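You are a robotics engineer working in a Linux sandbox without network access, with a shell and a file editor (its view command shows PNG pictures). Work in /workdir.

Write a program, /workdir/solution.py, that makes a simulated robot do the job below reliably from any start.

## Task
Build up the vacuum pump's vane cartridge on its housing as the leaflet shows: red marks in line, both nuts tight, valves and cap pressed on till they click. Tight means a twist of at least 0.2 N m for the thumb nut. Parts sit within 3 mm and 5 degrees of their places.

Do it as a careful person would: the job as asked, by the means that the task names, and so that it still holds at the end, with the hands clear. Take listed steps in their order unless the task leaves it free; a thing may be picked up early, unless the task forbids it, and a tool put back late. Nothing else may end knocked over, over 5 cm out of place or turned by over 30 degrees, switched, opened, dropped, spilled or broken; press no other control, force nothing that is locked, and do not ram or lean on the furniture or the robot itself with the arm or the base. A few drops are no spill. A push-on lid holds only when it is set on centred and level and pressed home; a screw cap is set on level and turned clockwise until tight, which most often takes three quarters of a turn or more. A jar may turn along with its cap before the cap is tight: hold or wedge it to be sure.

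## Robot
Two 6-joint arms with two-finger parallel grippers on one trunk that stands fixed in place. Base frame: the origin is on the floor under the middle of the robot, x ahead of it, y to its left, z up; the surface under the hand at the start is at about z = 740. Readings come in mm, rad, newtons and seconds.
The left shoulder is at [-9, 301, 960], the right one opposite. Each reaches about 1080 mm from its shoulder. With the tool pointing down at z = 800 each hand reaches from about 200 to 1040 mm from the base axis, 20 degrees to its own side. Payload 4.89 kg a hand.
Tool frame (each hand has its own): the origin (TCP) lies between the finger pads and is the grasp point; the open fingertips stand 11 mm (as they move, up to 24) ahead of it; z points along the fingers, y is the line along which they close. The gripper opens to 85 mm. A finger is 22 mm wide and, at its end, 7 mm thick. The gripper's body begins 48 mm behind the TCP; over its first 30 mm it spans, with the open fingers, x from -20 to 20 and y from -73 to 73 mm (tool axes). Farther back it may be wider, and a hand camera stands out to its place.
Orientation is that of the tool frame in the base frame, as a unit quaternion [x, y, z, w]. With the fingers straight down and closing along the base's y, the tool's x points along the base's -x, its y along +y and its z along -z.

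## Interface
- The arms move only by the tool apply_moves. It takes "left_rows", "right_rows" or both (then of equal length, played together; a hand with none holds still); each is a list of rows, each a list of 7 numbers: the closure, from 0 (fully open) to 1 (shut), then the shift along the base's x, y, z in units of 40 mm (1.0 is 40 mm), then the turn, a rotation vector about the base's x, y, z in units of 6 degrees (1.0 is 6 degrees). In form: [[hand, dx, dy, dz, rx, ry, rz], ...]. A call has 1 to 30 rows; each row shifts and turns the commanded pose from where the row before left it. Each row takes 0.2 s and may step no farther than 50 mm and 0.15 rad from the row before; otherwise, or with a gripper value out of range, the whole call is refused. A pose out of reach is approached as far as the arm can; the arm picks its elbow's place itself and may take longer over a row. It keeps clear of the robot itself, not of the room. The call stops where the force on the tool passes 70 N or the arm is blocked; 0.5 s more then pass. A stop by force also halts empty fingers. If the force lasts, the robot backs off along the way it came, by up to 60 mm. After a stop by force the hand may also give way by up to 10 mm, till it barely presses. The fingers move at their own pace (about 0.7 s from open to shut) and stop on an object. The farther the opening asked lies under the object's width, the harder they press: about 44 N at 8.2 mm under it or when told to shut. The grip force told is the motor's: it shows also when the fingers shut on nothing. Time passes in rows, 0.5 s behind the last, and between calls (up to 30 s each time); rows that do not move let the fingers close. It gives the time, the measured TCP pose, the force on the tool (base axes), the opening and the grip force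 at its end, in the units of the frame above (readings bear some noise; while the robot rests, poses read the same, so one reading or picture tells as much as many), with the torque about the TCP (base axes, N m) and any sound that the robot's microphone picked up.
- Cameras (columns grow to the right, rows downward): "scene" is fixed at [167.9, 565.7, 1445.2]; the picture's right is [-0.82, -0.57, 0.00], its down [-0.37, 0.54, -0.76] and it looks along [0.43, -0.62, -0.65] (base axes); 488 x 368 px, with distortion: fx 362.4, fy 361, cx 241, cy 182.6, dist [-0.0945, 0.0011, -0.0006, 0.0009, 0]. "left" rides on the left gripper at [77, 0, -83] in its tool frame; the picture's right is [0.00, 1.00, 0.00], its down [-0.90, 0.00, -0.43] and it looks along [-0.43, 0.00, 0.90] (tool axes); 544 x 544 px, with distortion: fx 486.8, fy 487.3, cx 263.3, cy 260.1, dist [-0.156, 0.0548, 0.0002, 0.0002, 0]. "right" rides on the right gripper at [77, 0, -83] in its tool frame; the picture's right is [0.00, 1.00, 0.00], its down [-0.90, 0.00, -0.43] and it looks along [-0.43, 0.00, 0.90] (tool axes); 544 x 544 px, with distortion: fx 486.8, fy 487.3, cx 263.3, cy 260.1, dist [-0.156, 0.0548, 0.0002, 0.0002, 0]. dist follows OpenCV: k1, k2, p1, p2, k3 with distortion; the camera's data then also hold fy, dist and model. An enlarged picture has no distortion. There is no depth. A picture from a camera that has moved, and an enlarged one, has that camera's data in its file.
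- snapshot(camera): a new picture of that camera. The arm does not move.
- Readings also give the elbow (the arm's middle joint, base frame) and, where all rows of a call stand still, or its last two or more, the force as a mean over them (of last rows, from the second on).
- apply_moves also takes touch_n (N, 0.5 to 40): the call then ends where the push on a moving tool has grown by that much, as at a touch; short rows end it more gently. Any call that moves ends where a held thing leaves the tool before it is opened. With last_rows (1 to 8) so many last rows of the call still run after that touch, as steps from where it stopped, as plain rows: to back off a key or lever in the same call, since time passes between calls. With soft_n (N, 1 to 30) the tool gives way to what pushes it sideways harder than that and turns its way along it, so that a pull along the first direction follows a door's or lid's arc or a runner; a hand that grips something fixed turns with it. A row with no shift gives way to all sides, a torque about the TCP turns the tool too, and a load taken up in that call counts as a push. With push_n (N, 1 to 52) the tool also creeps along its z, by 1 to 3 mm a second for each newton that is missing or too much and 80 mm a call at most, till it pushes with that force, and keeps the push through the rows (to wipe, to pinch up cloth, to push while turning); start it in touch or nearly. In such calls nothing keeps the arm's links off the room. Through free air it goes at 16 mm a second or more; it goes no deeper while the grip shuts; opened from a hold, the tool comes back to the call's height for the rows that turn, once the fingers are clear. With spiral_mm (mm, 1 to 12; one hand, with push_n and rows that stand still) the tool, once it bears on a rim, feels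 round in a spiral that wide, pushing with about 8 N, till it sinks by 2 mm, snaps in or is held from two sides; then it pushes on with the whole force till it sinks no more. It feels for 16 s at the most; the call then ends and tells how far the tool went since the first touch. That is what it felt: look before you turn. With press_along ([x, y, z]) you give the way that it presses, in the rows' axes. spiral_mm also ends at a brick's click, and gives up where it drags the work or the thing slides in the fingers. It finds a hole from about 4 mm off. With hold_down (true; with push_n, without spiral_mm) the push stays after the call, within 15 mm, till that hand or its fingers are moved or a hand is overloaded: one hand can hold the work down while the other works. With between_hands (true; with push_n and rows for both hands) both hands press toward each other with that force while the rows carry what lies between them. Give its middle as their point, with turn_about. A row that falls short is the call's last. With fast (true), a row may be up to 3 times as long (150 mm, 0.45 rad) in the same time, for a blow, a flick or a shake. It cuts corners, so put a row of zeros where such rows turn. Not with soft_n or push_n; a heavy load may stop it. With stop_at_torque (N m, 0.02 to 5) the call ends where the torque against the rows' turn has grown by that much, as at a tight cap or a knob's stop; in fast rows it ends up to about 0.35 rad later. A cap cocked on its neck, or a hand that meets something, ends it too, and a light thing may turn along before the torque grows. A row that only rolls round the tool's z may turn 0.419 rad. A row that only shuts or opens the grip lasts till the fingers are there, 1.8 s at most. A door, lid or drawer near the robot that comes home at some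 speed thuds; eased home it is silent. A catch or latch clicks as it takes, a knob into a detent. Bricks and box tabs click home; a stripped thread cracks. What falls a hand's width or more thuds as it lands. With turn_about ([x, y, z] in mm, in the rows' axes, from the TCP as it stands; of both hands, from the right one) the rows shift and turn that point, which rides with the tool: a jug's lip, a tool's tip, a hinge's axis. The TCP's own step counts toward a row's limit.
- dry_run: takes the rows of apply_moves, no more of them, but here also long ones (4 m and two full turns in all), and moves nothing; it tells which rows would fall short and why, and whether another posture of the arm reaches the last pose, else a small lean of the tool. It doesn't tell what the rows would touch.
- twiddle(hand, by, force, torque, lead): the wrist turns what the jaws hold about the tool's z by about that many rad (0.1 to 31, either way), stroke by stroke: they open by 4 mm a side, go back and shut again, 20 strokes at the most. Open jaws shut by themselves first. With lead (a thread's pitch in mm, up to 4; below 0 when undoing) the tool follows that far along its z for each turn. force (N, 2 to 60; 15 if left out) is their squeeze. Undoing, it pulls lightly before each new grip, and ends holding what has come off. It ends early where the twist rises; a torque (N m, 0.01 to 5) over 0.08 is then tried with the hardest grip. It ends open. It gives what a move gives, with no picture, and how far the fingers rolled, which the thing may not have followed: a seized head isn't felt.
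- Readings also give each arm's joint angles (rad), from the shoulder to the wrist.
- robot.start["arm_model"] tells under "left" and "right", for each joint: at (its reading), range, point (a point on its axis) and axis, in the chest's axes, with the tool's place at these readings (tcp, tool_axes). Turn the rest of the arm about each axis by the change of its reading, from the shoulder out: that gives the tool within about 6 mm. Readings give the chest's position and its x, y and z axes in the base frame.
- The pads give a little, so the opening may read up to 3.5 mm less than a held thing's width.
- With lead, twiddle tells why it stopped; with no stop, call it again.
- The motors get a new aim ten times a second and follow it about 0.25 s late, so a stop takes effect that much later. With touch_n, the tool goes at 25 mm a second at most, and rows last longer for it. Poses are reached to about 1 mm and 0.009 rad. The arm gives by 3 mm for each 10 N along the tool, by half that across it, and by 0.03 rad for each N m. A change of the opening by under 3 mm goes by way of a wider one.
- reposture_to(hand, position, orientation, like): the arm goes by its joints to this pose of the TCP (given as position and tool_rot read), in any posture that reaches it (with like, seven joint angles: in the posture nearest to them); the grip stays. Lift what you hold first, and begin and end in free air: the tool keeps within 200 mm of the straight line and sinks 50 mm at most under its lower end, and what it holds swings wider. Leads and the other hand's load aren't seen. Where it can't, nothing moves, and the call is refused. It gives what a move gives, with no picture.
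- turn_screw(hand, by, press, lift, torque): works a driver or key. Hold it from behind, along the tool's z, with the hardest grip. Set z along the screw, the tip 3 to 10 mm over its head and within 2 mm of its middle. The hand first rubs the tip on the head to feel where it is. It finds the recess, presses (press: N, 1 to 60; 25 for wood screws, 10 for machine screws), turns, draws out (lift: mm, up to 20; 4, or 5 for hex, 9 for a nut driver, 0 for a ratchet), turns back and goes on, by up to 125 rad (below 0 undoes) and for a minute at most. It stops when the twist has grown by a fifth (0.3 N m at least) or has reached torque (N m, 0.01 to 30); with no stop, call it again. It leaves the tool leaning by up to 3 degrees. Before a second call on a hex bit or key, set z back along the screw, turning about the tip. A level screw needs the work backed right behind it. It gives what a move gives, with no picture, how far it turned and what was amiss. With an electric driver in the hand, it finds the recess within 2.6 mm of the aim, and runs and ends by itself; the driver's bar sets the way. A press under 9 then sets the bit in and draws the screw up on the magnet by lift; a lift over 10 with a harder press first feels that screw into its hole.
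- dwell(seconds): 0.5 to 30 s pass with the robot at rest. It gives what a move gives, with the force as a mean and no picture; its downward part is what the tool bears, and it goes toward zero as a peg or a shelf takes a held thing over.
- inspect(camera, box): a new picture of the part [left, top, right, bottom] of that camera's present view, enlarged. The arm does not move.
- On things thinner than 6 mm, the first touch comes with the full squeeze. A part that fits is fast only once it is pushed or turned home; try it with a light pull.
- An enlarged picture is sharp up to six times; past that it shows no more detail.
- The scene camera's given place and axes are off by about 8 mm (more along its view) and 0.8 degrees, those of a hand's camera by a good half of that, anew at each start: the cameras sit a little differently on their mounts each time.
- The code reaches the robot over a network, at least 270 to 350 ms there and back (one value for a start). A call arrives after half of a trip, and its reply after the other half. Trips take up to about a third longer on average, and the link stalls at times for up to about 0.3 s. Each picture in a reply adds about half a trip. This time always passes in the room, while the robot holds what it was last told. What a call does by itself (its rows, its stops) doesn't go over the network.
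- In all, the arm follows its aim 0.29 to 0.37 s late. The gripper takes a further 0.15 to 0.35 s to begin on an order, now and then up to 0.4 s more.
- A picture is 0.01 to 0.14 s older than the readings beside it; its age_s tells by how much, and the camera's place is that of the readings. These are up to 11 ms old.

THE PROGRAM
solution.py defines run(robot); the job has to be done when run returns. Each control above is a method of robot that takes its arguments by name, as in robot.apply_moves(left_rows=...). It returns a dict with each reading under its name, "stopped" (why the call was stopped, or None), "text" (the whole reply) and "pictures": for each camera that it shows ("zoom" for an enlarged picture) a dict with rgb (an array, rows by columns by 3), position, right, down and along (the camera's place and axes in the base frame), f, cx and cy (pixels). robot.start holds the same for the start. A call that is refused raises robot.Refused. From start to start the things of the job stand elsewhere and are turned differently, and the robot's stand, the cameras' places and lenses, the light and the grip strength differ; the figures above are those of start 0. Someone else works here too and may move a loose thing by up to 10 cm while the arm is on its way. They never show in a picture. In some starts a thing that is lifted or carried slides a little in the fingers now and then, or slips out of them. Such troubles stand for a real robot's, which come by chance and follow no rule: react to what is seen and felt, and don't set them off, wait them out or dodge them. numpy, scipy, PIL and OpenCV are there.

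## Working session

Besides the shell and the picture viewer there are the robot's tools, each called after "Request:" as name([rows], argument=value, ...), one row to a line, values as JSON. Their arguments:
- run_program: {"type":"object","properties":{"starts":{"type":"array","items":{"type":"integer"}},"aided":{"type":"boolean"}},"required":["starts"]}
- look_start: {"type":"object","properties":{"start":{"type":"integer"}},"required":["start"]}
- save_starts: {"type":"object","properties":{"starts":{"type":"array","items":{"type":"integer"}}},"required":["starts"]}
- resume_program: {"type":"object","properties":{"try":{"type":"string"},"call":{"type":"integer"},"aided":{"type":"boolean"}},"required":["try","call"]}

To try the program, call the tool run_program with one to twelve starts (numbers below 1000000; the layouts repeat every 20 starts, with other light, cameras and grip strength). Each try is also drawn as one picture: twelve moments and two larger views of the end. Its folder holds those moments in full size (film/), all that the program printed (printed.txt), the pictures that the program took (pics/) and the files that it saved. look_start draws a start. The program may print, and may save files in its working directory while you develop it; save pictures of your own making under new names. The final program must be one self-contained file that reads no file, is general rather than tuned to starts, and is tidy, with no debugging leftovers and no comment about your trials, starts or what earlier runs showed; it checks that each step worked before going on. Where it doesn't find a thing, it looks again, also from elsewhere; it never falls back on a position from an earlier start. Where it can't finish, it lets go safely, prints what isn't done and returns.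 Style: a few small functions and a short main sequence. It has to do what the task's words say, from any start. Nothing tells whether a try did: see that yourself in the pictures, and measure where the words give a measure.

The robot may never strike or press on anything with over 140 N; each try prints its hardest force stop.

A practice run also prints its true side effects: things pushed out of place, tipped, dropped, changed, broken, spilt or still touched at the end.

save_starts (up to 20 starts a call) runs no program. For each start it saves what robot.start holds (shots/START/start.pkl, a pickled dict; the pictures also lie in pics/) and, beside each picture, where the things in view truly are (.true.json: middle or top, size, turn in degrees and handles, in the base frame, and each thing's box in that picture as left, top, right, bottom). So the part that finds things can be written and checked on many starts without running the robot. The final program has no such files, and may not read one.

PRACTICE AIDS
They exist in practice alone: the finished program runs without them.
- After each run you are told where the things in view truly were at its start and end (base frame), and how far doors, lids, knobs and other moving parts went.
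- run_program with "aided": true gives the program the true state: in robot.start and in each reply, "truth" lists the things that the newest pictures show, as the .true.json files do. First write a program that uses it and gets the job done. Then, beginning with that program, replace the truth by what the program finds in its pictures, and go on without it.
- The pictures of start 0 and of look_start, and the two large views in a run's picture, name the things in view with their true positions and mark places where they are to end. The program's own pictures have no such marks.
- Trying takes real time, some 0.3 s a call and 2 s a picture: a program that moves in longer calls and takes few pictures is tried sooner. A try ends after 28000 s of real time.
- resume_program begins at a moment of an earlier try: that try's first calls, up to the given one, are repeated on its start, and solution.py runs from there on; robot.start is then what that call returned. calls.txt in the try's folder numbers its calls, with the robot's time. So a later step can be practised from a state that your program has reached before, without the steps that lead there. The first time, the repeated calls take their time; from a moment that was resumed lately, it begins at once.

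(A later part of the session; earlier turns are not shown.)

```bash
cd /workdir; cat src/c_bench.py; cat src/d_arm.py
```

```text
# ---------------------------------------------------------------- the bench

FAMILIES = [[SHORT_STATOR, TALL_STATOR, MIDDLE_PLATE, COVER], [TALL_ROTOR, SHORT_ROTOR],
            [NUT], [CAP], [SEAL], [VALVE], [TALL_VANE], [COLLAR], [SHORT_VANE]]
LEAFLET_HALF_WIDTH, LEAFLET_LENGTH, LEAFLET_LEAN = 209.0, 320.0, 60.0


def wood_at(views, points):
    """Which points of the bench any picture shows as bare wood."""
    return np.any([(lookup(view.colours["wood"], view.project(points)) > 0)
                   & (apply(inverse(view.pose), points)[..., 2] > 50) for view in views], axis=0)


def find_leaflet(views, floor):
    """The leaflet's foot: the edge of the wide gap in the wood behind the housing."""
    cells = np.dstack([*np.mgrid[-600:600:2.0, 0:400:2.0], np.zeros((600, 200))])
    wood = wood_at(views, apply(floor, cells))
    feet = np.mgrid[-220:220:3.0, 70:220:2.0].reshape(2, -1).T

    def bare(yaw, margin):
        half = LEAFLET_HALF_WIDTH + margin
        border = [(x, -margin, 0) for x in np.linspace(-200, 200, 40)]
        border += [(side * half, y, 0) for side in (-1, 1) for y in range(10, 130, 10)]
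        index = np.int32((feet[:, None] + apply(pose(yaw=yaw), border)[:, :2] + [600, 0]) / 2)
        return wood[index[..., 0], index[..., 1].clip(0, 199)].mean(1)

    yaws = np.arange(-15, 15.1, 1.0)
    scores = np.array([bare(yaw, 2) + bare(yaw, 7) - bare(yaw, -2) - bare(yaw, -7) for yaw in yaws])
    turn, foot = np.unravel_index(scores.argmax(), scores.shape)
    paper = floor @ pose(*feet[foot], yaw=yaws[turn], roll=LEAFLET_LEAN)
    return Solid(paper @ pose(0, LEAFLET_LENGTH / 2, -200), (LEAFLET_HALF_WIDTH, LEAFLET_LENGTH / 2, 0.5, 200))


def find_walls(views, z):
    """The walls stand where the wood ends, ahead of the robot and to its right."""
    cells = np.dstack([*np.mgrid[200:1400:4.0, -900:600:4.0], np.full((300, 375), z)])
    wood = wood_at(views, cells)
    back, right = cells[wood.sum(1) > 25, 0, 0].max(), cells[0, wood.sum(0) > 25, 1].min()
    return [Solid(pose(back + 100, 0, z), (100, 2000, 1, 2000)), Solid(pose(0, right - 100, z), (2000, 100, 1, 2000))]


class Bench:
    """What is known of the bench: its fixtures, the loose parts, other things and what is built."""

    def __init__(self, housing, views):
        self.housing, self.z = housing, housing[2, 3] - HOUSING_HEIGHT
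        self.floor = housing @ pose(z=-HOUSING_HEIGHT)
        self.flange = Solid(self.floor, (64, 44, 3, FLANGE_HEIGHT))
        self.leaflet, self.walls = find_leaflet(views, self.floor), find_walls(views, self.z)
        self.rack = self.find_rack(views)
        self.built = [Solid(self.floor, (*PLATE, HOUSING_HEIGHT))]
        self.rotor = np.eye(4)  # how the top rotor sits in the housing's frame
        self.parts, self.clutter = self.pins(), []
        self.upset = set()      # the kinds that may have fallen over
        self.doubts, self.bumps = [], []  # sightings that did not hold, and what the fingers have met

    def find_rack(self, views):
        racks = []
        for view in sorted(views, key=lambda view: -view.colours["steel"][:360].sum()):
            racks = strongest(racks + detect(view, [RACK], self.z, self.open_pixels(view, [self.leaflet])))
            if racks and racks[0].score > 0.7:
                break
        if not racks:
            raise Trouble("the rack is not in sight")
        return racks[0]

    def pins(self):
        return [Part(DOWEL, self.rack.pose @ pose(x, y, SLEEVE_TOP - SLEEVE_DEPTH), 1.0, SLEEVE_DEPTH) for x, y in SLEEVES]

    def parts_of(self, kind):
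        return [part for part in self.parts if part.kind.upright is kind]

    def top(self):
        """The topmost plate of the stack."""
        return [solid for solid in self.built if solid.size[:3] == PLATE][-1]

    def add(self, part):
        self.built.append(part)
        if part.kind is COVER:
            self.built += [post(part.pose, 0, 0, 8.6, 17), *[post(part.pose, x, y, 3, 18.3) for x, y in NIPPLES]]

    def fixtures(self):
        """All that stands fast but the flange and the walls."""
        floor, rack = self.floor, self.rack.pose
        return [self.leaflet, self.rack, Solid(rack, (97, 11, 1, 6)), *[post(rack, x, y, 7, SLEEVE_TOP) for x, y in SLEEVES],
                Solid(self.housing, (5.1, 3.5, 1, SHAFT_TOP)), *[post(self.housing, x, y, 3, STUD_TOP) for x, y in STUDS],
                *[post(floor, x, y, 5.5, FLANGE_HEIGHT + 5) for x in (-56, 56) for y in (-36, 36)], *self.built]

    def obstacles(self, but=None):
        loose = [thing for thing in self.parts + self.clutter if but is None or not overlap(thing, but)]
        return [*self.fixtures(), self.flange, *self.walls, *loose, *self.bumps]

    def free_spots(self, kind, but=None):
        """The most open spot in front of the housing on each side, in the housing's frame."""
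        solids, best = self.obstacles(but), []
        for side in (1, -1):
            spots = np.array([(side * x, y, 0) for x in range(0, 250, 15) for y in range(-300, -90, 15)], float)
            room = np.min([distance_outside(solid.size, apply(inverse(solid.pose) @ self.floor, spots))
                           for solid in solids], axis=0) - kind.size[0]
            worths = np.minimum(room, 70) - 0.03 * np.linalg.norm(spots, axis=1)
            best.append((worths.max(), *spots[worths.argmax(), :2]))
        return [(x, y) for _, x, y in sorted(best, reverse=True)]

    def open_pixels(self, view, solids):
        """The pixels near bare wood that these solids do not cover."""
        reach = 45 * view.pixels_per_mm(view.on_plane(view.centre[None], self.z)[0])
        near = cv2.distanceTransform(np.uint8(~view.colours["wood"]), cv2.DIST_L2, 3) < reach
        return near & view.clear & ~silhouettes(view, solids + self.walls, self.z, 2)

    def in_view(self, view, thing):
        return (apply(inverse(view.pose), thing.pose[:3, 3])[2] > 50
                and view.share(view.clear, surround(thing, 0, min(thing.size[3], 24))) > 0.9)

    def visible(self, part, tool):
        """The share of a part that the camera sees past other things from a tool pose."""
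        points = np.vstack([surround(part, -1, z, 8) for z in (part.sunk + 2, part.size[3])])
        rays = points + np.linspace(0.02, 1, 40)[:, None, None] * ((tool @ MOUNT)[:3, 3] - points)
        return np.mean(np.min([distance_from(solid, rays).min(0) for solid in self.obstacles(but=part)], axis=0) > 0)

    def keep(self, found):
        """Put parts on the map, but for those that a close look has twice failed to show."""
        found = [part for part in found
                 if sum(doubt.kind is part.kind and overlap(doubt, part) for doubt in self.doubts) < 2]
        self.parts = strongest(found + [part for part in self.parts if part.score > 0.25])

    def observe(self, view, wanted):
        """Bring the loose things up to date with one picture."""
        perched = [part for part in self.parts if part.pose[2, 3] > self.z + 5]
        free = self.open_pixels(view, [*self.fixtures(), self.flange, *perched])
        for part in self.parts:
            if self.in_view(view, part) and view.share(free, surround(part, -1, part.size[3])) > 0.8:
                part.score *= 0.85 * (view.share(view.colours["wood"], surround(part, -1, part.size[3])) < 0.5)
        found = []
        for family in FAMILIES:
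            kinds = [kind for kind in family if kind in wanted]
            new = detect(view, kinds, self.z, free) if kinds else []
            for kind in self.upset.intersection(kinds):
                new += [part for fallen in FALLEN.get(kind, []) for part in detect(view, [fallen], self.z, free)]
            if family[0].colour != "black":
                free &= ~silhouettes(view, new, self.z, 1.5)
            found += [part for part in new if not any(overlap(part, solid) for solid in (self.flange, self.rack))]
        self.keep(found + self.racked_vanes(view) * (TALL_VANE in wanted))
        self.note_clutter(view, free)

    def racked_vanes(self, view):
        slots = [Part(TALL_VANE, self.rack.pose @ pose(x, y, RACK_HEIGHT - SLOT_DEPTH), 0.9, SLOT_DEPTH) for x, y in SLOTS]
        return [vane for vane in slots if self.in_view(view, vane)
                and view.share(view.colours["brown"], np.vstack([surround(vane, -1.5, z) for z in (12, 21)])) > 0.2]

    def note_clutter(self, view, free):
        """Keep as an obstacle whatever else lies on the wood."""
        scale = view.pixels_per_mm(view.on_plane(view.centre[None], self.z)[0])
        rest = free & ~view.colours["wood"] & ~silhouettes(view, [*self.fixtures(), self.flange, *self.parts], self.z, 5)
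        rest = cv2.morphologyEx(np.uint8(rest), cv2.MORPH_OPEN, np.ones((int(3 * scale) + 1,) * 2))
        self.clutter = [thing for thing in self.clutter if not self.in_view(view, thing)]
        for contour in cv2.findContours(rest, cv2.RETR_EXTERNAL, cv2.CHAIN_APPROX_SIMPLE)[0]:
            (x, y), (length, width), yaw = cv2.minAreaRect(np.float32(view.on_plane(contour[:, 0], self.z)[:, :2]))
            thing = Solid(pose(x, y, self.z, yaw), (length / 2, width / 2, 1, min(60, 1.5 * min(length, width))))
            if (max(length, width) < 120 and x > self.housing[0, 3] - 430
                    and view.share(view.colours["wood"], surround(thing, 4, 0)) > 0.6):
                self.clutter.append(thing)

    def evidence(self, view, kind, but=None):
        """Where a picture speaks for a lost part (1) or against it (-1), and where it can't tell (0)."""
        loose = [part for part in self.parts if part is not but]
        alike = [self.leaflet, *self.walls, *[part for part in loose if part.kind.colour == kind.colour]]
        alike += {"steel": [*self.fixtures(), self.flange], "black": [self.flange, self.built[0]],
                  "blue": [self.flange]}.get(kind.colour, [])
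        known = silhouettes(view, [*self.fixtures(), self.flange, *loose], self.z, 1) | ~view.clear
        shows = view.colours[kind.colour] & ~silhouettes(view, alike, self.z, 2)
        return np.where(shows, 1, np.where(known | ~view.colours["wood"], 0, -1)).astype(np.float32)

    def clues(self, view, kind):
        """The spots where a picture shows a patch of a part's colour that nothing known accounts for."""
        patches = cv2.morphologyEx(np.uint8(self.evidence(view, kind) > 0), cv2.MORPH_OPEN, np.ones((2, 2)))
        _, _, stats, pixels = cv2.connectedComponentsWithStats(patches)
        solids, found = [*self.fixtures(), self.flange], []
        for area, pixel in zip(stats[1:, cv2.CC_STAT_AREA], pixels[1:]):
            ray = view.on_plane(np.tile(pixel, (20, 1)), self.z + np.arange(100, 0, -5)[:, None])
            hits = np.min([distance_from(solid, ray) for solid in solids[1:] if solid.size[0] > 10], axis=0) < 5
            spot = ray[hits.argmax() if hits.any() else -1]
            share = area / view.pixels_per_mm(spot) ** 2 / (2 * kind.size[0] * kind.height)
            if 0.1 < share < 6 and spot[1] < 380 and spot[0] > self.housing[0, 3] - 440:
                found.append((abs(np.log(share)), spot))
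        return [spot for _, spot in sorted(found, key=lambda entry: entry[0])[:5]]

    def ground(self, spot, but=None):
        """A function that gives the height of the bench, or of what stands on it, under points near a spot."""
        corner = spot[:2] - 150
        cells = np.dstack([*np.mgrid[:300, :300][::-1], np.zeros((300, 300))]) + [*corner, 0]
        heights = np.full((300, 300), self.z, np.float32)
        for solid in [*self.fixtures(), self.flange, *self.parts]:
            if solid is not but and leaning(solid.pose) < 5 and distance_from(solid, spot) < 150:
                covered = distance_outside(solid.size, apply(inverse(solid.pose), cells)) < -1.5
                heights[covered] = heights[covered].clip(top_of(solid))
        return lambda points: cv2.remap(heights, np.float32(points[..., :2] - corner), None, cv2.INTER_NEAREST,
                                        borderMode=cv2.BORDER_REPLICATE)

    def make_out(self, views, kind, spot, radius, but=None):
        """The best match for a part near a spot, however it may lie there."""
        evidence = [self.evidence(view, kind, but) for view in views]
        return find_fallen(views, evidence, kind, spot, radius, self.ground(spot, but))

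    def search_top(self, view, support, kinds):
        """Look for small parts that rest on the flange, the rack or the stack."""
        z = top_of(support)
        layer = Solid(raised(support.pose, support.size[3]), (*support.size[:3], 16))
        free = view.clear & silhouettes(view, [layer], z, 6) & ~silhouettes(view, standing_out(self.fixtures(), z), z, 0)
        self.keep([part for kind in kinds if kind.size[1] < 20 for part in detect(view, [kind], z, free, 12)
                   if part.score > 0.56 and distance_from(support, raised(part.pose, -9)[:3, 3]) < -1.5])

    def watch_rotor(self, view, housing):
        """Note how the top rotor sits, as long as it is in sight."""
        rotors = [part for part in self.built if isinstance(part, Part) and part.kind in (TALL_ROTOR, SHORT_ROTOR)]
        if rotors and top_of(rotors[-1]) > top_of(self.top()) - 2:
            seat = housing @ inverse(self.housing) @ rotors[-1].pose
            seen = fit([view], rotors[-1].kind.above(12), seat, (0.4, 0.4, 0, 0, 0, 4), 1.5)
            self.rotor = inverse(seat) @ seen.pose if seen.score > 0.4 else np.eye(4)


# ---------------------------------------------------------------- the arms

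DOWN = pose(pitch=180)
FULL_OPENING = 85.3
WRIST_BACK, WRIST_INSET, WRIST_LINK, FOREARM_OFFSET, ARM_REACH = 242.0, 134.0, 100.0, 127.0, 822.0
STILL = [0.0] * 6


def tip_ahead(opening):
    """How far the fingertips stand ahead of the TCP; they swing on links as they close."""
    return np.sqrt(57.5 ** 2 - (37 - (FULL_OPENING - opening) / 2) ** 2) - 33.3


def raised(matrix, height):
    return nudged(matrix, height * UP)


def aimed(point, distance, yaw, pitch=0.0, aside=0.0):
    """The tool pose from which the camera looks at a point."""
    return pose(*point, yaw, pitch) @ DOWN @ pose(pitch=-25.5) @ pose(0, aside, -distance, yaw=90) @ inverse(MOUNT)


class Arm:
    def __init__(self, robot, side):
        self.robot, self.side, self.camera = robot, side, Camera()
        self.lens = robot.start["pictures"][side]
        self.outward = 1 if side == "left" else -1
        self.base = np.add(robot.start["arm_model"][side]["point"][0], robot.start["chest position"])
        self.rest = pose(450, 370 * self.outward, 1080) @ DOWN
        self.opening, self.clicks = FULL_OPENING, 0
        self.housing = None  # the housing's pose as this arm's camera sees it
        self.held = None     # the grip on the part in the fingers
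        self.note(robot.start)

    def note(self, reply):
        self.tool = pose(*reply[self.side + "_position"])
        self.tool[:3, :3] = Rotation.from_quat(reply[self.side + "_tool_rot"]).as_matrix()
        self.width = reply[self.side + "_width"]
        self.clicks += any(sound in reply["text"] for sound in ("snap", "click"))
        return reply

    # ---- what the arm can do

    def wrist(self, tool):
        """The wrist's centre, the way its link points, and the way across the arm's plane."""
        centre = apply(tool, -WRIST_BACK * UP)
        x, y, _ = centre - self.base
        angle = np.arctan2(y, x) + self.outward * np.arcsin(min(1, WRIST_INSET / np.hypot(x, y)))
        across = np.array([-np.sin(angle), np.cos(angle), 0])
        link = np.cross(tool[:3, 2], across)
        return centre, link / np.linalg.norm(link), across

    def twist(self, tool):
        """How far the last joint is turned from its middle."""
        x, y, _ = self.wrist(tool)[1] @ tool[:3, :3]
        return np.degrees(np.arctan2(-y, -x))

    def joints(self, tool):
        """The middles of the three housings at the end of the forearm."""
        centre, link, across = self.wrist(tool)
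        inner = centre - WRIST_LINK * link
        return np.array([centre, inner, inner + self.outward * FOREARM_OFFSET * across])

    def reaches(self, tool):
        span = np.sqrt(np.sum((self.joints(tool)[1] - self.base) ** 2) - WRIST_INSET ** 2)
        return 140 < span < ARM_REACH and abs(self.twist(tool)) < 160

    # ---- moving

    def rows(self, start, end, pace):
        """Rows along a straight line, turning the way round that the wrist can go."""
        turn = self.twist(end) - self.twist(start)
        turn += wrap(heading(end) - heading(start) - turn)
        lean = turn_between(start, pose(yaw=-turn) @ end)
        shift = end[:3, 3] - start[:3, 3]
        count = int(max(np.linalg.norm(shift) / pace, np.hypot(turn, np.linalg.norm(lean)) / 8.2)) + 1
        poses = [pose(yaw=turn * k / count) @ nudged(start, 0, lean * k / count) for k in range(count + 1)]
        return [[*shift / count / 40, *turn_between(a, b) / 6] for a, b in zip(poses, poses[1:])]

    def play(self, rows, **options):
        """Run rows; only a guarded move may be stopped, and nothing held may get lost."""
        rows = [[float(v) for v in (1 - self.opening / FULL_OPENING, *row)] for row in rows]
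        for first in range(0, len(rows), 30):
            reply = self.note(self.robot.apply_moves(**{self.side + "_rows": rows[first:first + 30]}, **options))
            if self.held and not self.held.fits(self.width):
                name, self.held = self.held.kind.name, None
                raise Trouble(f"the {name} has left the fingers")
            if reply["stopped"] and not options:
                raise Trouble(f"the {self.side} arm {reply['stopped']}")
            if reply["stopped"]:
                break
        return reply

    def move(self, *poses, pace=45.0, **options):
        """Go through poses, with a pause at each corner so that it is not cut."""
        rows, start = [], self.tool
        for end in poses:
            if end is poses[-1] or not np.allclose(start, end, rtol=0, atol=[0.02, 0.02, 0.02, 3]):
                rows += self.rows(start, end, pace) + [STILL] * (not options)
                start = end
        return self.play(rows, **options)

    def settle(self, tool, point, tolerance):
        """Correct the pose till a point of the tool's frame stands at its place."""
        for _ in range(4):
            error = apply(tool, point) - apply(self.tool, point)
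            askew = np.linalg.norm(turn_between(self.tool, tool)) > 0.55
            if np.linalg.norm(error * [1, 1, 0.5]) < tolerance and not askew:
                break
            self.play(self.rows(self.tool, tool if askew else nudged(self.tool, error), 45))

    def lower(self, z, touch):
        """Go straight down till the TCP is at a height or the push has grown by touch newtons."""
        return self.move(raised(self.tool, min(z - self.tool[2, 3], -1.0)), pace=3, touch_n=touch)

    def wiggle(self, centre, radius, twist):
        """Push down lightly while going to and fro across a spot, each time in a new direction."""
        share = np.linspace(0, 1, 29)
        way = radius * np.sin(7 * np.pi * share) * np.exp(1j * np.pi * share)
        path = np.c_[centre[0] + way.real, centre[1] + way.imag, twist * np.sin(4 * np.pi * share)]
        steps = np.diff(path, axis=0, prepend=[[*self.tool[:2, 3], 0]])
        return self.play([[x / 40, y / 40, 0, 0, 0, yaw / 6] for x, y, yaw in steps], push_n=5, press_along=[0, 0, -1])

    def set_fingers(self, opening):
        self.held, self.opening = None, float(np.clip(opening, 0, FULL_OPENING))
        self.play([STILL])

    # ---- looking

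    def snapshot(self):
        return self.camera.view(self.robot.snapshot(camera=self.side)["pictures"][self.side], self.tool[:3, 3])

    def close_up(self, point, radius):
        """An enlarged picture of what lies within a radius of a point."""
        lens, local = self.lens, apply(inverse(self.tool @ MOUNT @ self.camera.error), point)
        flat = local[:2] / local[2]
        half = np.clip(lens["f"] * radius / local[2], 46, 270)
        middle = flat * (1 + lens["dist"][0] * flat @ flat) * lens["f"] + [lens["cx"], lens["cy"]]
        middle = np.clip(middle, half, len(lens["rgb"]) - half)
        reply = self.robot.inspect(camera=self.side, box=[float(v) for v in (*middle - half, *middle + half)])
        return self.camera.view(reply["pictures"]["zoom"], self.tool[:3, 3])
```

```bash
cd /workdir; cat src/e_plan.py
```

```text
# ---------------------------------------------------------------- planning grips

BODY = np.array([(100.0, 0, -87), (-55, 0, -86), (48, 0, -190), (-48, 0, -190)])


@dataclass(eq=False)
class Step:
    """A place for a part, in the housing's frame."""
    kind: Kind
    x: float
    y: float
    z: float
    gates: tuple          # the heights at which the part meets something that guides it
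    surface: float = None  # the height that the fingertips must stay over
    finish: str = ""
    period: float = None  # the turn after which the part is right again; 0 for any turn
    gap: float = 5.0      # how far the fingers open to let go

    def __post_init__(self):
        self.surface = self.z if self.surface is None else self.surface
        self.period = self.kind.period if self.period is None else self.period


def box_points(xs, ys, zs, spacing):
    """Points on the leading face and the two x faces of a box in the tool's frame."""
    x, y, z = (np.linspace(*ends, int(abs(ends[1] - ends[0]) / step) + 2)
               for ends, step in ((xs, spacing), (ys, spacing), (zs, 2 * spacing)))
    return np.vstack([np.stack(np.meshgrid(*axes), -1).reshape(-1, 3) for axes in ((x, y, zs[:1]), (xs, y, z))])


@lru_cache(maxsize=30)
def hand_points(held, opened):
    """The room that the hand takes as its fingers go from one opening to a wider one."""
    tip, inner, outer = tip_ahead(held), held / 2, opened / 2
    spread = 65 + 12 * opened / FULL_OPENING
    finger = np.vstack([box_points((-11, 11), (inner, outer + 7), (tip, tip - 7), 3),
                        box_points((-11, 11), (inner, outer + 12.5), (tip - 6, tip - 41), 4),
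                        box_points((-15, 15), (inner, outer + 33), (tip - 41, tip - 60), 4),
                        box_points((-17.5, 17.5), (min(inner, 9), spread), (tip - 63, -51), 5),
                        box_points((-20, 20), (0, spread), (-51, -106), 10)])
    barrel = [outline(r, r, r, 20)[0] + z * UP for r, z in ((38, -106), (45, -140), (48, -190))]
    return np.vstack([finger, finger * [1, -1, 1], *barrel, box_points((40, 100), (-18, 18), (-87, -125), 12),
                      box_points((-55, -30), (-18, 18), (-86, -125), 12)])


def clearances(arm, tools, points, solids):
    """How much room the hand and the forearm's end have at poses of one height, up to 6 mm."""
    points, joints = np.array([apply(tool, points) for tool in tools]), np.array([arm.joints(tool) for tool in tools])
    room = np.full(len(tools), 6.0)
    for solid in solids:
        room = np.minimum(room, distance_from(solid, joints).min(1) - 62)
        low = points[0, :, 2] < top_of(solid) + 6 if solid.size[3] < 150 else slice(None)
        if distance_from(solid, apply(tools[0], -20 * UP)) < 150 + 3 * leaning(tools[0]):
            room = np.minimum(room, distance_from(solid, points[:, low]).min(1, initial=6.0))
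    return room


def standing_out(solids, z):
    """The solids that rise over a surface which the hand is not going to pass."""
    return [solid for solid in solids if top_of(solid) > z + 1]


def in_reach(arm, tool):
    """Whether the arm gets to a pose from above, with its wrist and the hand's body off the bench."""
    lowest = min(apply(tool, BODY)[:, 2].min(), arm.joints(tool)[:, 2].min() - 62)
    return (lowest > arm.housing[2, 3] - HOUSING_HEIGHT + 10
            and arm.reaches(tool) and arm.reaches(raised(tool, max(0, 915 - tool[2, 3]))))


@dataclass(eq=False)
class Grip:
    """A way to hold a part: its pose in the tool's frame, its width, and the opening round it."""
    kind: Kind
    pose: np.ndarray
    width: float
    opened: float
    turned: "Grip" = None  # the same grip on the part as it is set down, if it is turned on the way

    @property
    def carried(self):
        return self.turned or self

    def tool(self, place):
        return place @ inverse(self.pose)

    def points(self, gap):
        return hand_points(max(0, self.width - 2), self.width + gap)

    def fits(self, width):
        return max(1.5, self.width - 4) < width < self.width + 2

    def lift(self, depth):
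        """How far over its seat the part is let go, if that lies so deep under a surface."""
        tips = apply(inverse(self.pose), [(x, 0, tip_ahead(self.width)) for x in (-11, 11)])
        return max(0.0, depth + 0.8 - tips[:, 2].min())

    def contact(self):
        """How much of the part's axis lies between the pads."""
        kind = self.kind.upright
        axis = apply(self.pose @ self.kind.turn, np.outer(np.arange(kind.neck + 1.5, kind.height - 1, 0.25), UP))
        return 0.25 * np.sum((abs(axis[:, 0]) < 11) & (abs(axis[:, 2] - tip_ahead(self.width) + 15) < 15))


def grip_of(kind, yaw, shift, gap, lean, bite):
    a, b, _, height = kind.size
    width = 2 * (a if yaw % 180 == 90 else b) * (bite > 0)
    tips = pose(yaw=yaw) @ pose(shift, 0, max(height - bite, 1.2 + 11 * np.sin(np.radians(abs(lean)))), pitch=lean)
    return Grip(kind, inverse(tips @ DOWN @ pose(z=-tip_ahead(max(0, width - 2)))), width, width + gap)


def plain_grips(kind, exact):
    """Batches of like grips that keep a part as it rests, with their costs; exact ones stand upright."""
    a, b, r, _ = kind.size
    reach = 7 if r == b else 9 if a < 20 else 18 if exact else 36
    shifts = [0] if kind is NUT and exact else np.linspace(-reach, reach, 19 if exact else 7)
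    sides_ = [range(0, 360, 15)] if r == b else [(0, 180)] if exact or a > 20 else [(0, 180), (90, 270)]
    if kind.righted and kind.size[3] > 5 and r < b:
        shifts = [0]
    leans = [0] if exact or kind.height < 6 else [0, -12, 12, -22, 22, -30, 30]
    bites = [kind.bite] if exact or kind.righted else [kind.bite, 3.0]
    styles = [(1.8 * abs(shift) / reach + 0.1 * abs(lean) + 0.25 * (13 - gap) + 2 * (bite < kind.bite),
               yaws, (shift, gap, lean, bite))
              for yaws in sides_ for shift in shifts for gap in (13, 8, 5) for lean in leans for bite in bites]
    for cost, yaws, style in sorted(styles, key=lambda style: style[0]):
        yield cost, [grip_of(kind, yaw, *style) for yaw in yaws]


def turning_grip(kind, side, shift, gap, lean):
    """A grip that leans toward the end that is to come up, with the camera on one side or the other."""
    grip = grip_of(kind, 90 - 90 * side, side * shift, gap, side * lean, kind.bite)
    return replace(grip, turned=replace(grip, kind=kind.righted, pose=grip.pose @ kind.turn @ inverse(kind.righted.turn)))


def turning_grips(kind):
    """Batches of like grips that give a fallen part a quarter turn, with their costs."""
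    styles, drop = [], 0.7 if kind.upright in (TALL_VANE, SHORT_VANE) else 7
    for lean in (35, 42, 49, 55, 61):
        grips = {shift: turning_grip(kind, 1, shift, 0, lean) for shift in np.arange(-12, kind.size[0] + 15, 0.5)}
        worths = {shift: min(grip.contact(), 8) - 0.5 * grip.turned.lift(0) + 0.01 * shift
                  for shift, grip in grips.items() if grip.contact() > 2 and grip.turned.lift(0) < drop}
        if worths:
            shift = max(worths, key=worths.get)
            styles += [(0.25 * (13 - gap) + 0.05 * abs(lean - 45) + 0.4 * (8.6 - worths[shift]), side, shift, gap, lean)
                       for side in (1, -1) for gap in (13, 8, 5)]
    for cost, *style in sorted(styles):
        grip = turning_grip(kind, *style)
        yield cost, [replace(grip, pose=grip.pose @ pose(yaw=spin)) for spin in np.arange(0, 360, kind.period or 15)]


def best_setting(arm, grip, step, seat, solids):
    """Of the ways round that a held part may go to its seat, the roomiest: its room and pose."""
    seats = [seat @ pose(yaw=turn) for turn in np.arange(0, 360, step.period or 10)]
    tools = {k: grip.tool(raised(seat, grip.lift(step.surface - step.z))) for k, seat in enumerate(seats)}
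    tools = {k: tool for k, tool in tools.items() if in_reach(arm, tool)}
    if not tools:
        return -np.inf, None
    solids = standing_out(solids, seat[2, 3] + step.surface - step.z)
    room = clearances(arm, list(tools.values()), grip.points(step.gap), solids)
    best = np.argmax(np.minimum(room, 3) - [0.004 * abs(arm.twist(tool)) for tool in tools.values()])
    return room[best], seats[list(tools)[best]]


def best_grip(arm, part, batches, solids, step, seat):
    """The roomiest grip on a part that has room at the part's next seat too."""
    best, best_worth, settings = None, -np.inf, {}
    near = standing_out(solids, part.pose[2, 3] + part.sunk)
    for cost, grips in batches:
        if 10 - cost < best_worth + 0.5:
            break
        grips = [grip for grip in grips if in_reach(arm, grip.tool(part.pose)) and grip.lift(part.sunk) == 0]
        if not grips:
            continue
        tools = [grip.tool(part.pose) for grip in grips]
        rooms = clearances(arm, tools, grips[0].points(grips[0].opened - grips[0].width), near)
        for grip, tool, room in zip(grips, tools, rooms):
            key = tuple(np.round(grip.carried.pose[:3, 0 if step.period else 2:], 2).flat)
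            if room > 1.2 and key not in settings:
                settings[key] = best_setting(arm, grip.carried, step, seat, solids)[0]
            if room > 1.2 and settings[key] > 0.2:
                worth = min(room, 5) + 2 * min(settings[key], 2.5) - cost - 0.004 * abs(arm.twist(tool))
                if worth > best_worth:
                    best, best_worth = grip, worth
    return best


def best_drag(arm, part, solids):
    """Where shut fingertips can bear on a part, and the shift that slides it into the open."""
    solids = standing_out(solids, part.pose[2, 3])
    border = surround(part, -1, 0.5)
    shifts = 45 * outline(1, 1, 1, 24)[1]
    paths = border + shifts[:, None, None] * np.linspace(0, 1, 7)[:, None, None]
    room = np.min([distance_outside(solid.size, apply(inverse(solid.pose), paths)).min(2) for solid in solids], axis=0)
    worths = np.minimum(room[:, -1], 40) + 20 * np.minimum(room.min(1) - room[0, 0], 0)
    tips = [grip_of(part.kind, yaw, shift, 0, 0, 0).tool(part.pose) for yaw in range(0, 360, 15) for shift in (0, -7, 7)]
    tools = [tip @ pose(y=side) for tip in tips if in_reach(arm, tip) for side in (0, -4, 4)]
    tools = [tool for tool in tools if clearances(arm, [tool], hand_points(0, 0), solids)[0] > 1]
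    tools = sorted(tools, key=lambda tool: apart(tool, part.pose))[:40]
    for shift in shifts[np.argsort(-worths)[:4]] if tools else ():
        rooms = np.min([clearances(arm, [nudged(tool, share * shift) for tool in tools], hand_points(0, 0), solids)
                        for share in (0, 0.5, 1)], axis=0)
        best = np.argmax(np.minimum(rooms, 3) - [0.15 * apart(tool, part.pose) for tool in tools])
        if rooms[best] > 1:
            return tools[best], shift
    return None
```

```bash
cd /workdir; cat src/f_job.py
```

```text
# ---------------------------------------------------------------- the job

STEPS = [
    Step(SEAL, 0, 0, -9, (SHAFT_TOP, 0), 0),
    Step(TALL_ROTOR, 0, 0, 0, (SHAFT_TOP,)),
    Step(TALL_STATOR, 0, 0, 0, (STUD_TOP,)),
    *[Step(TALL_VANE, x, 0, 0, (24,), 24) for x in (-14.4, 14.4)],
    Step(MIDDLE_PLATE, 0, 0, 24, (STUD_TOP,)),
    Step(SHORT_ROTOR, 0, 0, 34, (SHAFT_TOP,)),
    Step(SHORT_STATOR, 0, 0, 34, (STUD_TOP,)),
    *[Step(SHORT_VANE, x, 0, 34, (50,), 50) for x in (-14.4, 14.4)],
    Step(COVER, 0, 0, 50, (STUD_TOP,)),
    *[Step(DOWEL, x, y, -11.8, (62,), 62) for x, y in DOWEL_HOLES],
    *[Step(COLLAR, x, y, 62, (STUD_TOP,)) for x, y in STUDS],
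    *[Step(NUT, x, y, 72, (STUD_TOP,), finish="screw") for x, y in STUDS],
    Step(CAP, 0, 0, 62, (67,), finish="click"),
    *[Step(VALVE, x, y, 62, (68.3,), finish="click") for x, y in NIPPLES],
]

SURVEY = {"right": [(450, -170, 0, 10), (450, -370, -10, 10), (450, -370, -65, 0), (600, -370, -45, 0),
                    (730, -340, -15, 0), (610, -220, 0, 10), (760, -170, 0, 10), (760, -20, 0, 10)],
          "left": [(450, 250, 0, 10), (450, 40, 0, 10), (600, 90, 0, 10), (600, 280, 0, 10), (730, 210, 10, 0)]}
BENCH_HEIGHT = 740.0
ATTEMPTS = 12
SEATED = 2.2       # how far over its seat a part may seem to be when it is home
THREAD = 6.0       # how far over its seat a nut meets the thread
NUT_TORQUE, TIGHT = 0.35, 0.27  # N m: the twist asked for, and the least that is accepted


def survey_poses(arm, offset):
    return [pose(x - offset, y, 1080 - offset, yaw, pitch) @ DOWN for x, y, yaw, pitch in SURVEY[arm.side]]


class Job:
    def __init__(self, robot):
        self.robot, self.arms = robot, [Arm(robot, "right"), Arm(robot, "left")]
        self.bench, self.arm, self.todo = None, self.arms[1], list(STEPS)

    # ---- getting about

    def use(self, arm):
        """Send the other arm to its rest before this one works."""
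        if self.arm is not arm:
            self.travel(self.arm.rest)
        self.arm = arm

    def above(self, tool):
        """The pose over this one at which the hand and its load clear the studs."""
        hang = max(25, np.linalg.norm(self.arm.held.pose[:3, 3])) if self.arm.held else 25
        return raised(tool, max(0, self.bench.housing[2, 3] + STUD_TOP + 14 + hang - tool[2, 3]))

    def refuge(self, tool):
        """The nearest upright pose at which the hand may turn, clear of the leaflet and the wall."""
        x, y, z = tool[:3, 3]
        x, y = min(x, self.bench.housing[0, 3] + 40 + 0.5 * (z - 900)), max(y, self.bench.walls[1].pose[1, 3] + 320)
        return pose(x, y, z, self.arm.twist(tool) - self.arm.twist(pose(x, y, z) @ DOWN)) @ DOWN

    def travel(self, goal):
        arm = self.arm
        if self.bench is None:
            return arm.move(goal)
        start, end = self.above(arm.tool), self.above(goal)
        if apart(start, end) < 15 and np.linalg.norm(turn_between(start, end)) < 10:
            return arm.move(goal)
        return arm.move(start, self.refuge(start), self.refuge(end), end, goal)

    def look_from(self, arm, tool):
        self.use(arm)
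        arm.opening = FULL_OPENING
        self.travel(tool)
        return arm.snapshot()

    # ---- finding things

    def calibrate(self, guess):
        """Look at the housing from several sides, to learn its pose and the camera's mount."""
        arm, point, views = self.arm, guess[:3, 3], []
        ahead = -arm.twist(pose(*point) @ DOWN)
        level = [pose(*point + 130 * UP, ahead + turn) @ DOWN for turn in (-80, 80)]
        for tool in (aimed(point, 250, ahead, 12), level[0], aimed(point, 250, ahead, -20, 55),
                     aimed(point, 250, ahead, -20, -55), level[1]):
            arm.move(tool)
            views.append(arm.close_up(point + 10 * UP, 85))
        found = calibrate(views, guess)
        say(arm.side, "housing", found.pose[:3, 3], heading(found.pose), found.score)
        if found.score < 0.5:
            raise Trouble(f"the {arm.side} camera does not make out the housing")
        arm.housing = found.pose
        return views

    def map_bench(self, offset):
        right, left = self.arms
        views = [self.look_from(right, tool) for tool in survey_poses(right, offset)]
        found = strongest([part for view in views for part in housings(view, BENCH_HEIGHT)])
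        if not found:
            raise Trouble("the housing is not in sight")
        close = self.calibrate(found[0].pose)
        views += [self.look_from(left, tool) for tool in survey_poses(left, offset)]
        close += self.calibrate(right.housing)
        self.bench = Bench(right.housing, views)
        for view in views + close:
            self.bench.observe(view, self.wanted())
        for view in close:
            if self.lacks(SHORT_VANE):
                self.bench.search_top(view, self.bench.flange, [SHORT_VANE])
        say("parts", [(p.kind.name, int(p.pose[0, 3]), int(p.pose[1, 3]), round(float(p.score), 2)) for p in self.bench.parts])

    def explore(self):
        """Map the bench; where that fails, once more from other places."""
        try:
            self.map_bench(0)
        except Trouble as trouble:
            print(f"{trouble}; looking again")
            self.map_bench(40)

    def wanted(self):
        return [step.kind for step in self.todo]

    def lookouts(self, kind):
        """Arms and poses to look from: round the hand, at unknown things, round the housing, everywhere."""
        unknown = [thing.pose for thing in self.bench.clutter if thing.pose[1, 3] < 340
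                   and abs(max(thing.size[:2]) - max(kind.size[0], kind.height / 2)) < 12]
        spots = [(self.arm.tool, (0,)), *[(spot, (0,)) for spot in unknown], (self.bench.housing, (0, 80, -80))]
        for spot, yaws in spots:
            arm = self.arms[int(spot[1, 3] > 100)]
            self.use(arm)
            yield from ((arm, self.refuge(aimed([*spot[:2, 3], self.bench.z], 320, yaw))) for yaw in yaws)
        for offset in (0, 40):
            for arm in sorted(self.arms, key=lambda arm: arm is not self.arm):
                yield from ((arm, tool) for tool in survey_poses(arm, offset))

    def search(self, view, kind):
        """Go over a picture for a kind in any posture, enlarging the fixtures and what is unknown."""
        arm, bench = self.arm, self.bench
        bench.upset.add(kind)
        bench.observe(view, self.wanted())
        say("search", kind.name, [(p.kind.size, p.pose[:3, 3].round(), round(float(p.score), 2)) for p in bench.parts_of(kind)], view=view, parts=bench.parts)
        for thing in [*bench.clutter, bench.flange, bench.rack]:
            if self.lacks(kind) and bench.in_view(view, thing):
                close = arm.close_up(apply(thing.pose, 10 * UP), max(thing.size[:2]) + 35)
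                bench.observe(close, self.wanted())
                for support in {bench.flange: (bench.flange, bench.top()), bench.rack: (bench.rack,)}.get(thing, ()):
                    bench.search_top(close, support, [kind, *FALLEN.get(kind, [])])
                say("search", kind.name, [(p.kind.size, p.pose[:3, 3].round(), round(float(p.score), 2)) for p in bench.parts_of(kind)], view=close, parts=bench.parts)

    def lacks(self, kind):
        return len(self.bench.parts_of(kind)) < self.wanted().count(kind)

    def locate(self, kind):
        """The next part of a kind to take; if too few are known, they are searched for first."""
        bench, lookouts = self.bench, self.lookouts(kind)
        while self.lacks(kind) and (lookout := next(lookouts, None)):
            self.search(self.look_from(*lookout), kind)
        if not bench.parts_of(kind):
            raise Missing(f"no {kind.name} can be found")
        return max(bench.parts_of(kind), key=lambda part: part.score + overlap(part, bench.top()))

    # ---- planning

    def seat(self, arm, step):
        """A step's pose as an arm sees it; the vanes go where their rotor's slots are."""
        frame = self.bench.rotor if step.kind in (TALL_VANE, SHORT_VANE) and step.gates else np.eye(4)
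        return arm.housing @ frame @ pose(step.x, step.y, step.z)

    def asides(self, kind, part=None):
        """Places in the open where a part can be set down, to be gripped anew."""
        bench = self.bench
        if kind is DOWEL:
            spots = [apply(inverse(bench.housing), pin.pose[:3, 3]) for pin in bench.pins()
                     if not any(overlap(pin, other) for other in bench.parts)]
            return [Step(kind, x, y, z, (z + SLEEVE_DEPTH,), z + SLEEVE_DEPTH) for x, y, z in spots]
        return [Step(kind, x, y, -HOUSING_HEIGHT, (), period=180 * bool(kind.righted), gap=12)
                for x, y in bench.free_spots(kind, part)]

    def plan(self, part, step):
        """An arm, a grip and where it takes the part: to its place if possible, else a stage nearer."""
        kind, solids = part.kind, self.bench.obstacles(but=part)
        arms = sorted(self.arms, key=lambda arm: np.linalg.norm(part.pose[:3, 3] - arm.base) + 130 * (arm.side == "left"))
        ways = [(partial(plain_grips, kind, True), [step])] if kind is step.kind else \
            [(partial(turning_grips, kind), [step] * (step.kind is DOWEL) + self.asides(kind.righted, part))]
        for batches, goals in ways + [(partial(plain_grips, kind, False), self.asides(kind, part))]:
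            for goal, arm in product(goals, arms):
                if grip := best_grip(arm, part, batches(), solids, goal, self.seat(arm, goal)):
                    return arm, grip, goal
        return min(arms, key=lambda arm: not in_reach(arm, raised(pose(*part.pose[:3, 3]) @ DOWN, 40))), None, None

    # ---- taking a part

    def fetch(self, step):
        """Take up a part for a step; gives where it is to go, or None if it had to be freed first."""
        part = self.locate(step.kind)
        arm, grip, goal = self.plan(part, step)
        hover = grip.tool(part.pose) if grip and leaning(grip.pose) < 5 else aimed(part.pose[:3, 3], 230, 0)
        self.use(arm)
        view = self.look_from(arm, self.above(hover) if grip and leaning(grip.pose) < 5 else self.refuge(self.above(hover)))
        self.bench.observe(view, self.wanted())
        if step.kind in self.bench.upset:
            self.bench.observe(arm.close_up(apply(part.pose, 5 * UP), part.size[0] + 35), self.wanted())
        parts = sorted(self.bench.parts_of(step.kind), key=lambda other: apart(other.pose, part.pose))
        if not parts:
            raise Trouble(f"the {step.kind.name} is no longer there")
        arm, grip, goal = self.plan(parts[0], step)
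        say("plan", parts[0].kind.size, parts[0].pose[:3, 3], heading(parts[0].pose), arm.side, grip and ("turn" if grip.turned else "plain"), "direct" if goal is step else goal and (goal.x, goal.y))
        self.use(arm)
        if grip:
            self.pick(parts[0], grip)
        else:
            self.drag(parts[0])
        return goal

    def look_closely(self, part, *tools):
        """A part's exact pose, seen from a given pose or a better one; it is struck from the map."""
        arm, kind = self.arm, part.kind
        guess = raised(part.pose, arm.housing[2, 3] - self.bench.housing[2, 3])
        others = [self.refuge(self.above(aimed(guess[:3, 3], 230, yaw))) for yaw in (0, 45, -45, 90, -90, 130, -130)]
        tool = max([*tools, *filter(arm.reaches, others)], key=lambda tool: min(0.7, self.bench.visible(part, tool)))
        if any(tool is other for other in others):
            arm.opening = FULL_OPENING
        self.travel(tool)
        view = arm.close_up(apply(guess, max(0.7 * kind.height, kind.height - 12) * UP), kind.size[0] + 16)
        seen = refind(view, kind.above(max(part.sunk - 1, kind.height - 36)), guess, 4, 6 if kind.period else 0)
        say("look", kind.name, kind.size[3], arm.side, part.pose[:3, 3], seen.pose[:3, 3] - guess[:3, 3], seen.score, view=view, parts=[seen])
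        self.bench.parts.remove(part)
        for family in FAMILIES[:2]:
            if kind in family:
                rival = identify(view, sorted(family, key=lambda other: other is not kind), seen.pose)
                if rival.score > max(0.5, seen.score + 0.1):
                    self.bench.keep([rival])
                    raise Trouble(f"the {kind.name} is not as it seemed to be")
        if seen.score < 0.42:
            self.bench.doubts.append(part)
            raise Trouble(f"the {kind.name} is not where it seemed to be")
        return seen.pose

    def pick(self, part, grip):
        arm, kind = self.arm, part.kind
        tool = grip.tool(part.pose)
        clear = part.pose[2, 3] + kind.height + 3 - apply(tool, [(x, 0, 24) for x in (-11, 11)])[:, 2].min()
        arm.opening = grip.opened
        place = self.look_closely(part, raised(tool, clear + 18))
        tool, pads = grip.tool(place), 20 * UP
        if arm.opening != grip.opened:
            arm.opening = grip.opened
            self.travel(raised(tool, clear + 18))
        solids = standing_out(self.bench.obstacles(but=part), part.pose[2, 3] + part.sunk)
        room = min(clearances(arm, [tool], grip.points(grip.opened - grip.width), solids)[0], (grip.opened - grip.width) / 2)
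        arm.settle(raised(tool, clear), pads, np.clip(room - 2, 0.7, 20))
        arm.move(raised(tool, -2 * (kind.height < 6)), pace=4, touch_n=5)
        if arm.tool[2, 3] - tool[2, 3] > 2.5:
            self.bench.parts.append(part)
            self.bench.bumps += [post(pose(*apply(arm.tool, (0, side * (grip.opened / 2 + 3), 24))), 0, 0, 3, 0) for side in (-1, 1)]
            raise Trouble(f"the fingers met something beside the {kind.name}")
        if kind.height > 6:
            arm.settle(tool, pads, 0.8 if abs(grip.pose[0, 3]) > 2 or kind.bite < 7 else 1.6)
        slip = apply(inverse(arm.tool) @ tool, pads) - pads
        arm.set_fingers(grip.width - 10)
        say("gripped", arm.width, "room", room, "grip", grip.pose[:3, 3], round(leaning(grip.pose)), grip.opened, "slip", slip)
        if not grip.fits(arm.width):
            raise Trouble(f"the fingers missed the {kind.name}")
        arm.held = replace(grip.carried, pose=nudged(grip.carried.pose, slip * [1, 0, 1]))

    def drag(self, part):
        """Slide a part that is too hemmed in to grip out into the open."""
        arm = self.arm
        way = best_drag(arm, part, self.bench.obstacles(but=part))
        if way is None:
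            self.bench.parts.remove(part)
            self.bench.doubts.append(part)
            raise Trouble(f"there is no room to take the {part.kind.name}")
        tool, shift = way
        say("drag", part.kind.name, part.pose[:3, 3], tool[:3, 3], shift)
        tool = nudged(tool, self.look_closely(part)[:3, 3] - part.pose[:3, 3])
        arm.opening = 0.0
        self.travel(raised(tool, 30))
        arm.settle(raised(tool, 16), 20 * UP, 0.8)
        arm.lower(tool[2, 3] - 3, 3)
        arm.move(nudged(arm.tool, shift), pace=3, push_n=6)
        say("dragged", arm.tool[:3, 3] - tool[:3, 3])
        arm.move(self.above(arm.tool))

    # ---- setting a part on

    def measure_grip(self):
        """See how the part sits in the fingers, for it may have slid."""
        arm, grip = self.arm, self.arm.held
        kind, swing = grip.kind, 2.0 if grip.kind is DOWEL else 0.5
        view = arm.close_up(apply(arm.tool @ grip.pose, kind.height / 2 * UP), max(kind.size[0], kind.height / 2.5) + 14)
        expected, pads = view.tool @ grip.pose, apply(inverse(grip.pose), 20 * UP)
        steady = fit([view], kind, expected, (0.4, 0.3, 0.3, swing / 2, swing, 0.4), 1.5 * swing + 0.5, view.tool, pads)
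        slid = max((fit([view], kind, raised(expected, -depth), (1, 0.3, 2, swing / 2, 2, 0.5), swing + 1, view.tool, pads)
                    for depth in (2, 4, 6, 8)), key=lambda part: part.score)
        seen = slid if slid.score > max(0.5, steady.score + 0.12) else steady
        say("in hand", arm.width, *[w for p in (steady, slid) for w in ((inverse(view.tool) @ p.pose)[:3, 3] - grip.pose[:3, 3], turn_between(grip.pose, inverse(view.tool) @ p.pose), p.score)], "SLID" * int(seen is slid), view=view, parts=[seen, Part(kind, expected)])
        if seen is slid or (kind is DOWEL and seen.score > 0.4):
            arm.held = replace(grip, pose=inverse(view.tool) @ seen.pose)

    def bring(self, step):
        """Carry the held part over its seat and line it up with what guides it; gives the seat."""
        arm = self.arm
        _, seat = best_setting(arm, arm.held, step, self.seat(arm, step), self.bench.obstacles())
        if seat is None:
            raise Trouble(f"the place for the {step.kind.name} is out of reach")
        self.travel(self.above(arm.held.tool(seat)))
        self.measure_grip()
        if not step.gates:
            arm.move(arm.held.tool(raised(seat, 32)))
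        for gate in step.gates:
            tool = arm.held.tool(raised(seat, gate + 3 - step.z))
            arm.move(tool, pace=5, touch_n=6)
            if arm.tool[2, 3] - tool[2, 3] > 3:
                say("stopped before gate", arm.tool[2, 3] - tool[2, 3])
                break
            arm.settle(tool, arm.held.pose[:3, 3], 0.65)
            say("off by", apply(arm.tool, arm.held.pose[:3, 3]) - apply(tool, arm.held.pose[:3, 3]), turn_between(tool, arm.tool))
        return seat

    def sink(self, step, seat):
        """Lower the held part, and wiggle it where it catches; gives how far it stays short."""
        arm = self.arm
        goal = arm.held.tool(raised(seat, arm.held.lift(step.surface - step.z) + THREAD * (step.finish == "screw")))
        arm.lower(goal[2, 3] - 2, 6)
        say("lowered", arm.tool[2, 3] - goal[2, 3])
        for radius, twist in ((1.6, 0), (2.4, 0.8), (3.2, 0.8)):
            if arm.tool[2, 3] - goal[2, 3] > SEATED and step.gates:
                arm.wiggle(goal[:2, 3], radius, twist * bool(step.kind.period))
                say("wiggled", arm.tool[:3, 3] - goal[:3, 3], turn_between(goal, arm.tool))
        return arm.tool[2, 3] - goal[2, 3]

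    def press(self, clicks):
        """Press the held part till it has clicked."""
        arm = self.arm
        for force in (22, 34, 46):
            if arm.clicks == clicks:
                arm.move(raised(arm.tool, -force / 3 - 3), pace=2, touch_n=force)
                say("pressed", force, arm.tool[2, 3], arm.clicks - clicks)
        return arm.clicks > clicks

    def screw(self):
        """Turn the held nut down till it is tight."""
        arm = self.arm
        for _ in range(4):
            reply = arm.note(self.robot.twiddle(hand=arm.side, by=31, force=15, torque=NUT_TORQUE, lead=1.0))
            arm.held, arm.opening = None, arm.width
            say("twiddled", arm.tool[2, 3], reply["stopped"], reply.get("fingers rolled"))
            if reply["stopped"]:
                slipped_at = re.search(r"about ([\d.]+) N m", reply["stopped"])
                return float(slipped_at[1]) > TIGHT if slipped_at else "rose to the torque" in reply["stopped"]
        return False

    def tamp(self, seat):
        """Press the seal flush with the fingertips, as it may have cocked on its pocket's rim."""
        arm = self.arm
        arm.move(raised(arm.tool, 10))
        arm.set_fingers(16)
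        flush = arm.housing[2, 3] + tip_ahead(16)
        arm.lower(flush - 2, 8)
        say("tamped", arm.tool[2, 3] - flush)
        if arm.tool[2, 3] > flush + 1.8:
            arm.wiggle(seat[:2, 3], 1.2, 0)
            say("wiggled", arm.tool[2, 3] - flush)

    def put(self, step):
        """Set the held part at a place and let go; tells whether it was felt to be home."""
        arm, clicks, entry = self.arm, self.arm.clicks, max(step.gates, default=step.z + 8)
        margin = 15 if step.kind is DOWEL else 3

        def caught():
            part = arm.tool @ arm.held.pose
            return apart(part, self.seat(arm, step)) < 4 and part[2, 3] - arm.housing[2, 3] < entry - margin

        for _ in range(3):
            seat = arm.tool @ arm.held.pose if caught() else self.bring(step)
            home = self.sink(step, raised(seat, self.seat(arm, step)[2, 3] - seat[2, 3])) < SEATED
            if home or (caught() and not step.finish):
                break
            arm.move(self.above(arm.tool))
        else:
            raise Trouble(f"the {step.kind.name} will not go into its place")
        if step.finish:
            home = self.screw() if step.finish == "screw" else self.press(clicks)
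        if arm.held:
            arm.set_fingers(arm.held.width + step.gap)
        if step is STEPS[0]:
            self.tamp(seat)
        arm.move(self.above(arm.tool))
        if step not in self.todo:
            place = raised(seat, self.bench.housing[2, 3] + step.z - seat[2, 3])
            self.bench.parts.append(Part(step.kind, place, 1.0, step.surface - step.z))
        return home

    # ---- checking

    def check(self, step, felt):
        """Look at a step's place; a part that is there but not home goes back on the map."""
        arm, bench, seat = self.arm, self.bench, self.seat(self.arm, step)
        arm.opening = FULL_OPENING
        self.travel(self.above(aimed(apply(arm.housing, 40 * UP), 190, 0, -6)))
        view = arm.close_up(apply(arm.housing, (step.z + min(step.kind.height, 74)) * UP), 62)
        seen = find_over(view, step.kind, seat, max(step.gates) - step.z + 2)
        height = seen.pose[2, 3] - seat[2, 3]
        say("check", step.kind.name, felt, (inverse(seat) @ seen.pose)[:3, 3], turn_between(seat, seen.pose)[2], seen.score, view=view, parts=[seen, Part(seen.kind, seat)])
        there = seen.score > 0.5 and height > -SEATED and shows_colour(view, seen)
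        proud = there and height > SEATED + 0.6
        if not proud and (shows_colour(view, Part(step.kind, seat)) if felt else there and not step.finish):
            bench.add(Part(step.kind, bench.housing @ inverse(arm.housing) @ seat))
            bench.watch_rotor(view, arm.housing)
            say("rotor", bench.rotor[:2, 3], heading(bench.rotor))
            return True
        if there:
            place = bench.housing @ inverse(arm.housing) @ seen.pose
            bench.parts.append(Part(step.kind, place, 1.0, max(0, step.surface - step.z - height)))
        return False

    def recover(self, step):
        """Get the hand clear and empty; tells whether the part has come to its place after all."""
        arm = self.arm
        say("recover", arm.tool[:3, 3], arm.width)
        if not arm.held:
            arm.set_fingers(max(arm.opening, arm.width + 5))
        arm.move(self.above(arm.tool))
        if arm.held:
            self.set_aside()
            return False
        return apart(arm.tool, self.bench.housing) < 70 and self.check(step, False)

    def set_aside(self):
        arm, solids = self.arm, self.bench.obstacles()
        goals = self.asides(arm.held.kind)
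        if not goals:
            raise Trouble(f"there is no place to set down the {arm.held.kind.name}")
        self.put(max(goals, key=lambda goal: min(3, best_setting(arm, arm.held, goal, self.seat(arm, goal), solids)[0])))

    def complete(self, step):
        """Do one step, with as many fresh tries as it takes, within reason."""
        troubled, self.bench.bumps, self.bench.doubts = False, [], []
        for _ in range(ATTEMPTS):
            try:
                if troubled and self.recover(step):
                    return
                troubled, goal = False, self.fetch(step)
                if goal is step and self.check(step, self.put(step)):
                    return
                if goal not in (step, None):
                    self.put(goal)
            except Trouble as trouble:
                print(trouble)
                troubled = True
        raise Trouble(f"the {step.kind.name} could not be set in its place")

    def withdraw(self):
        """Set down whatever is still held and take the hand away."""
        with suppress(Trouble, self.robot.Refused):
            if self.arm.held:
                self.set_aside()
        with suppress(Trouble, self.robot.Refused):
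            self.travel(self.arm.rest)


def run(robot):
    job = Job(robot)
    try:
        job.explore()
        while job.todo:
            checkpoint(job)
            job.complete(job.todo[0])
            job.todo.pop(0)
    except (Trouble, Missing, robot.Refused) as reason:
        print(f"Stopped, as {reason}. Not done: {', '.join(kind.name for kind in job.wanted())}.")
    job.withdraw()
```

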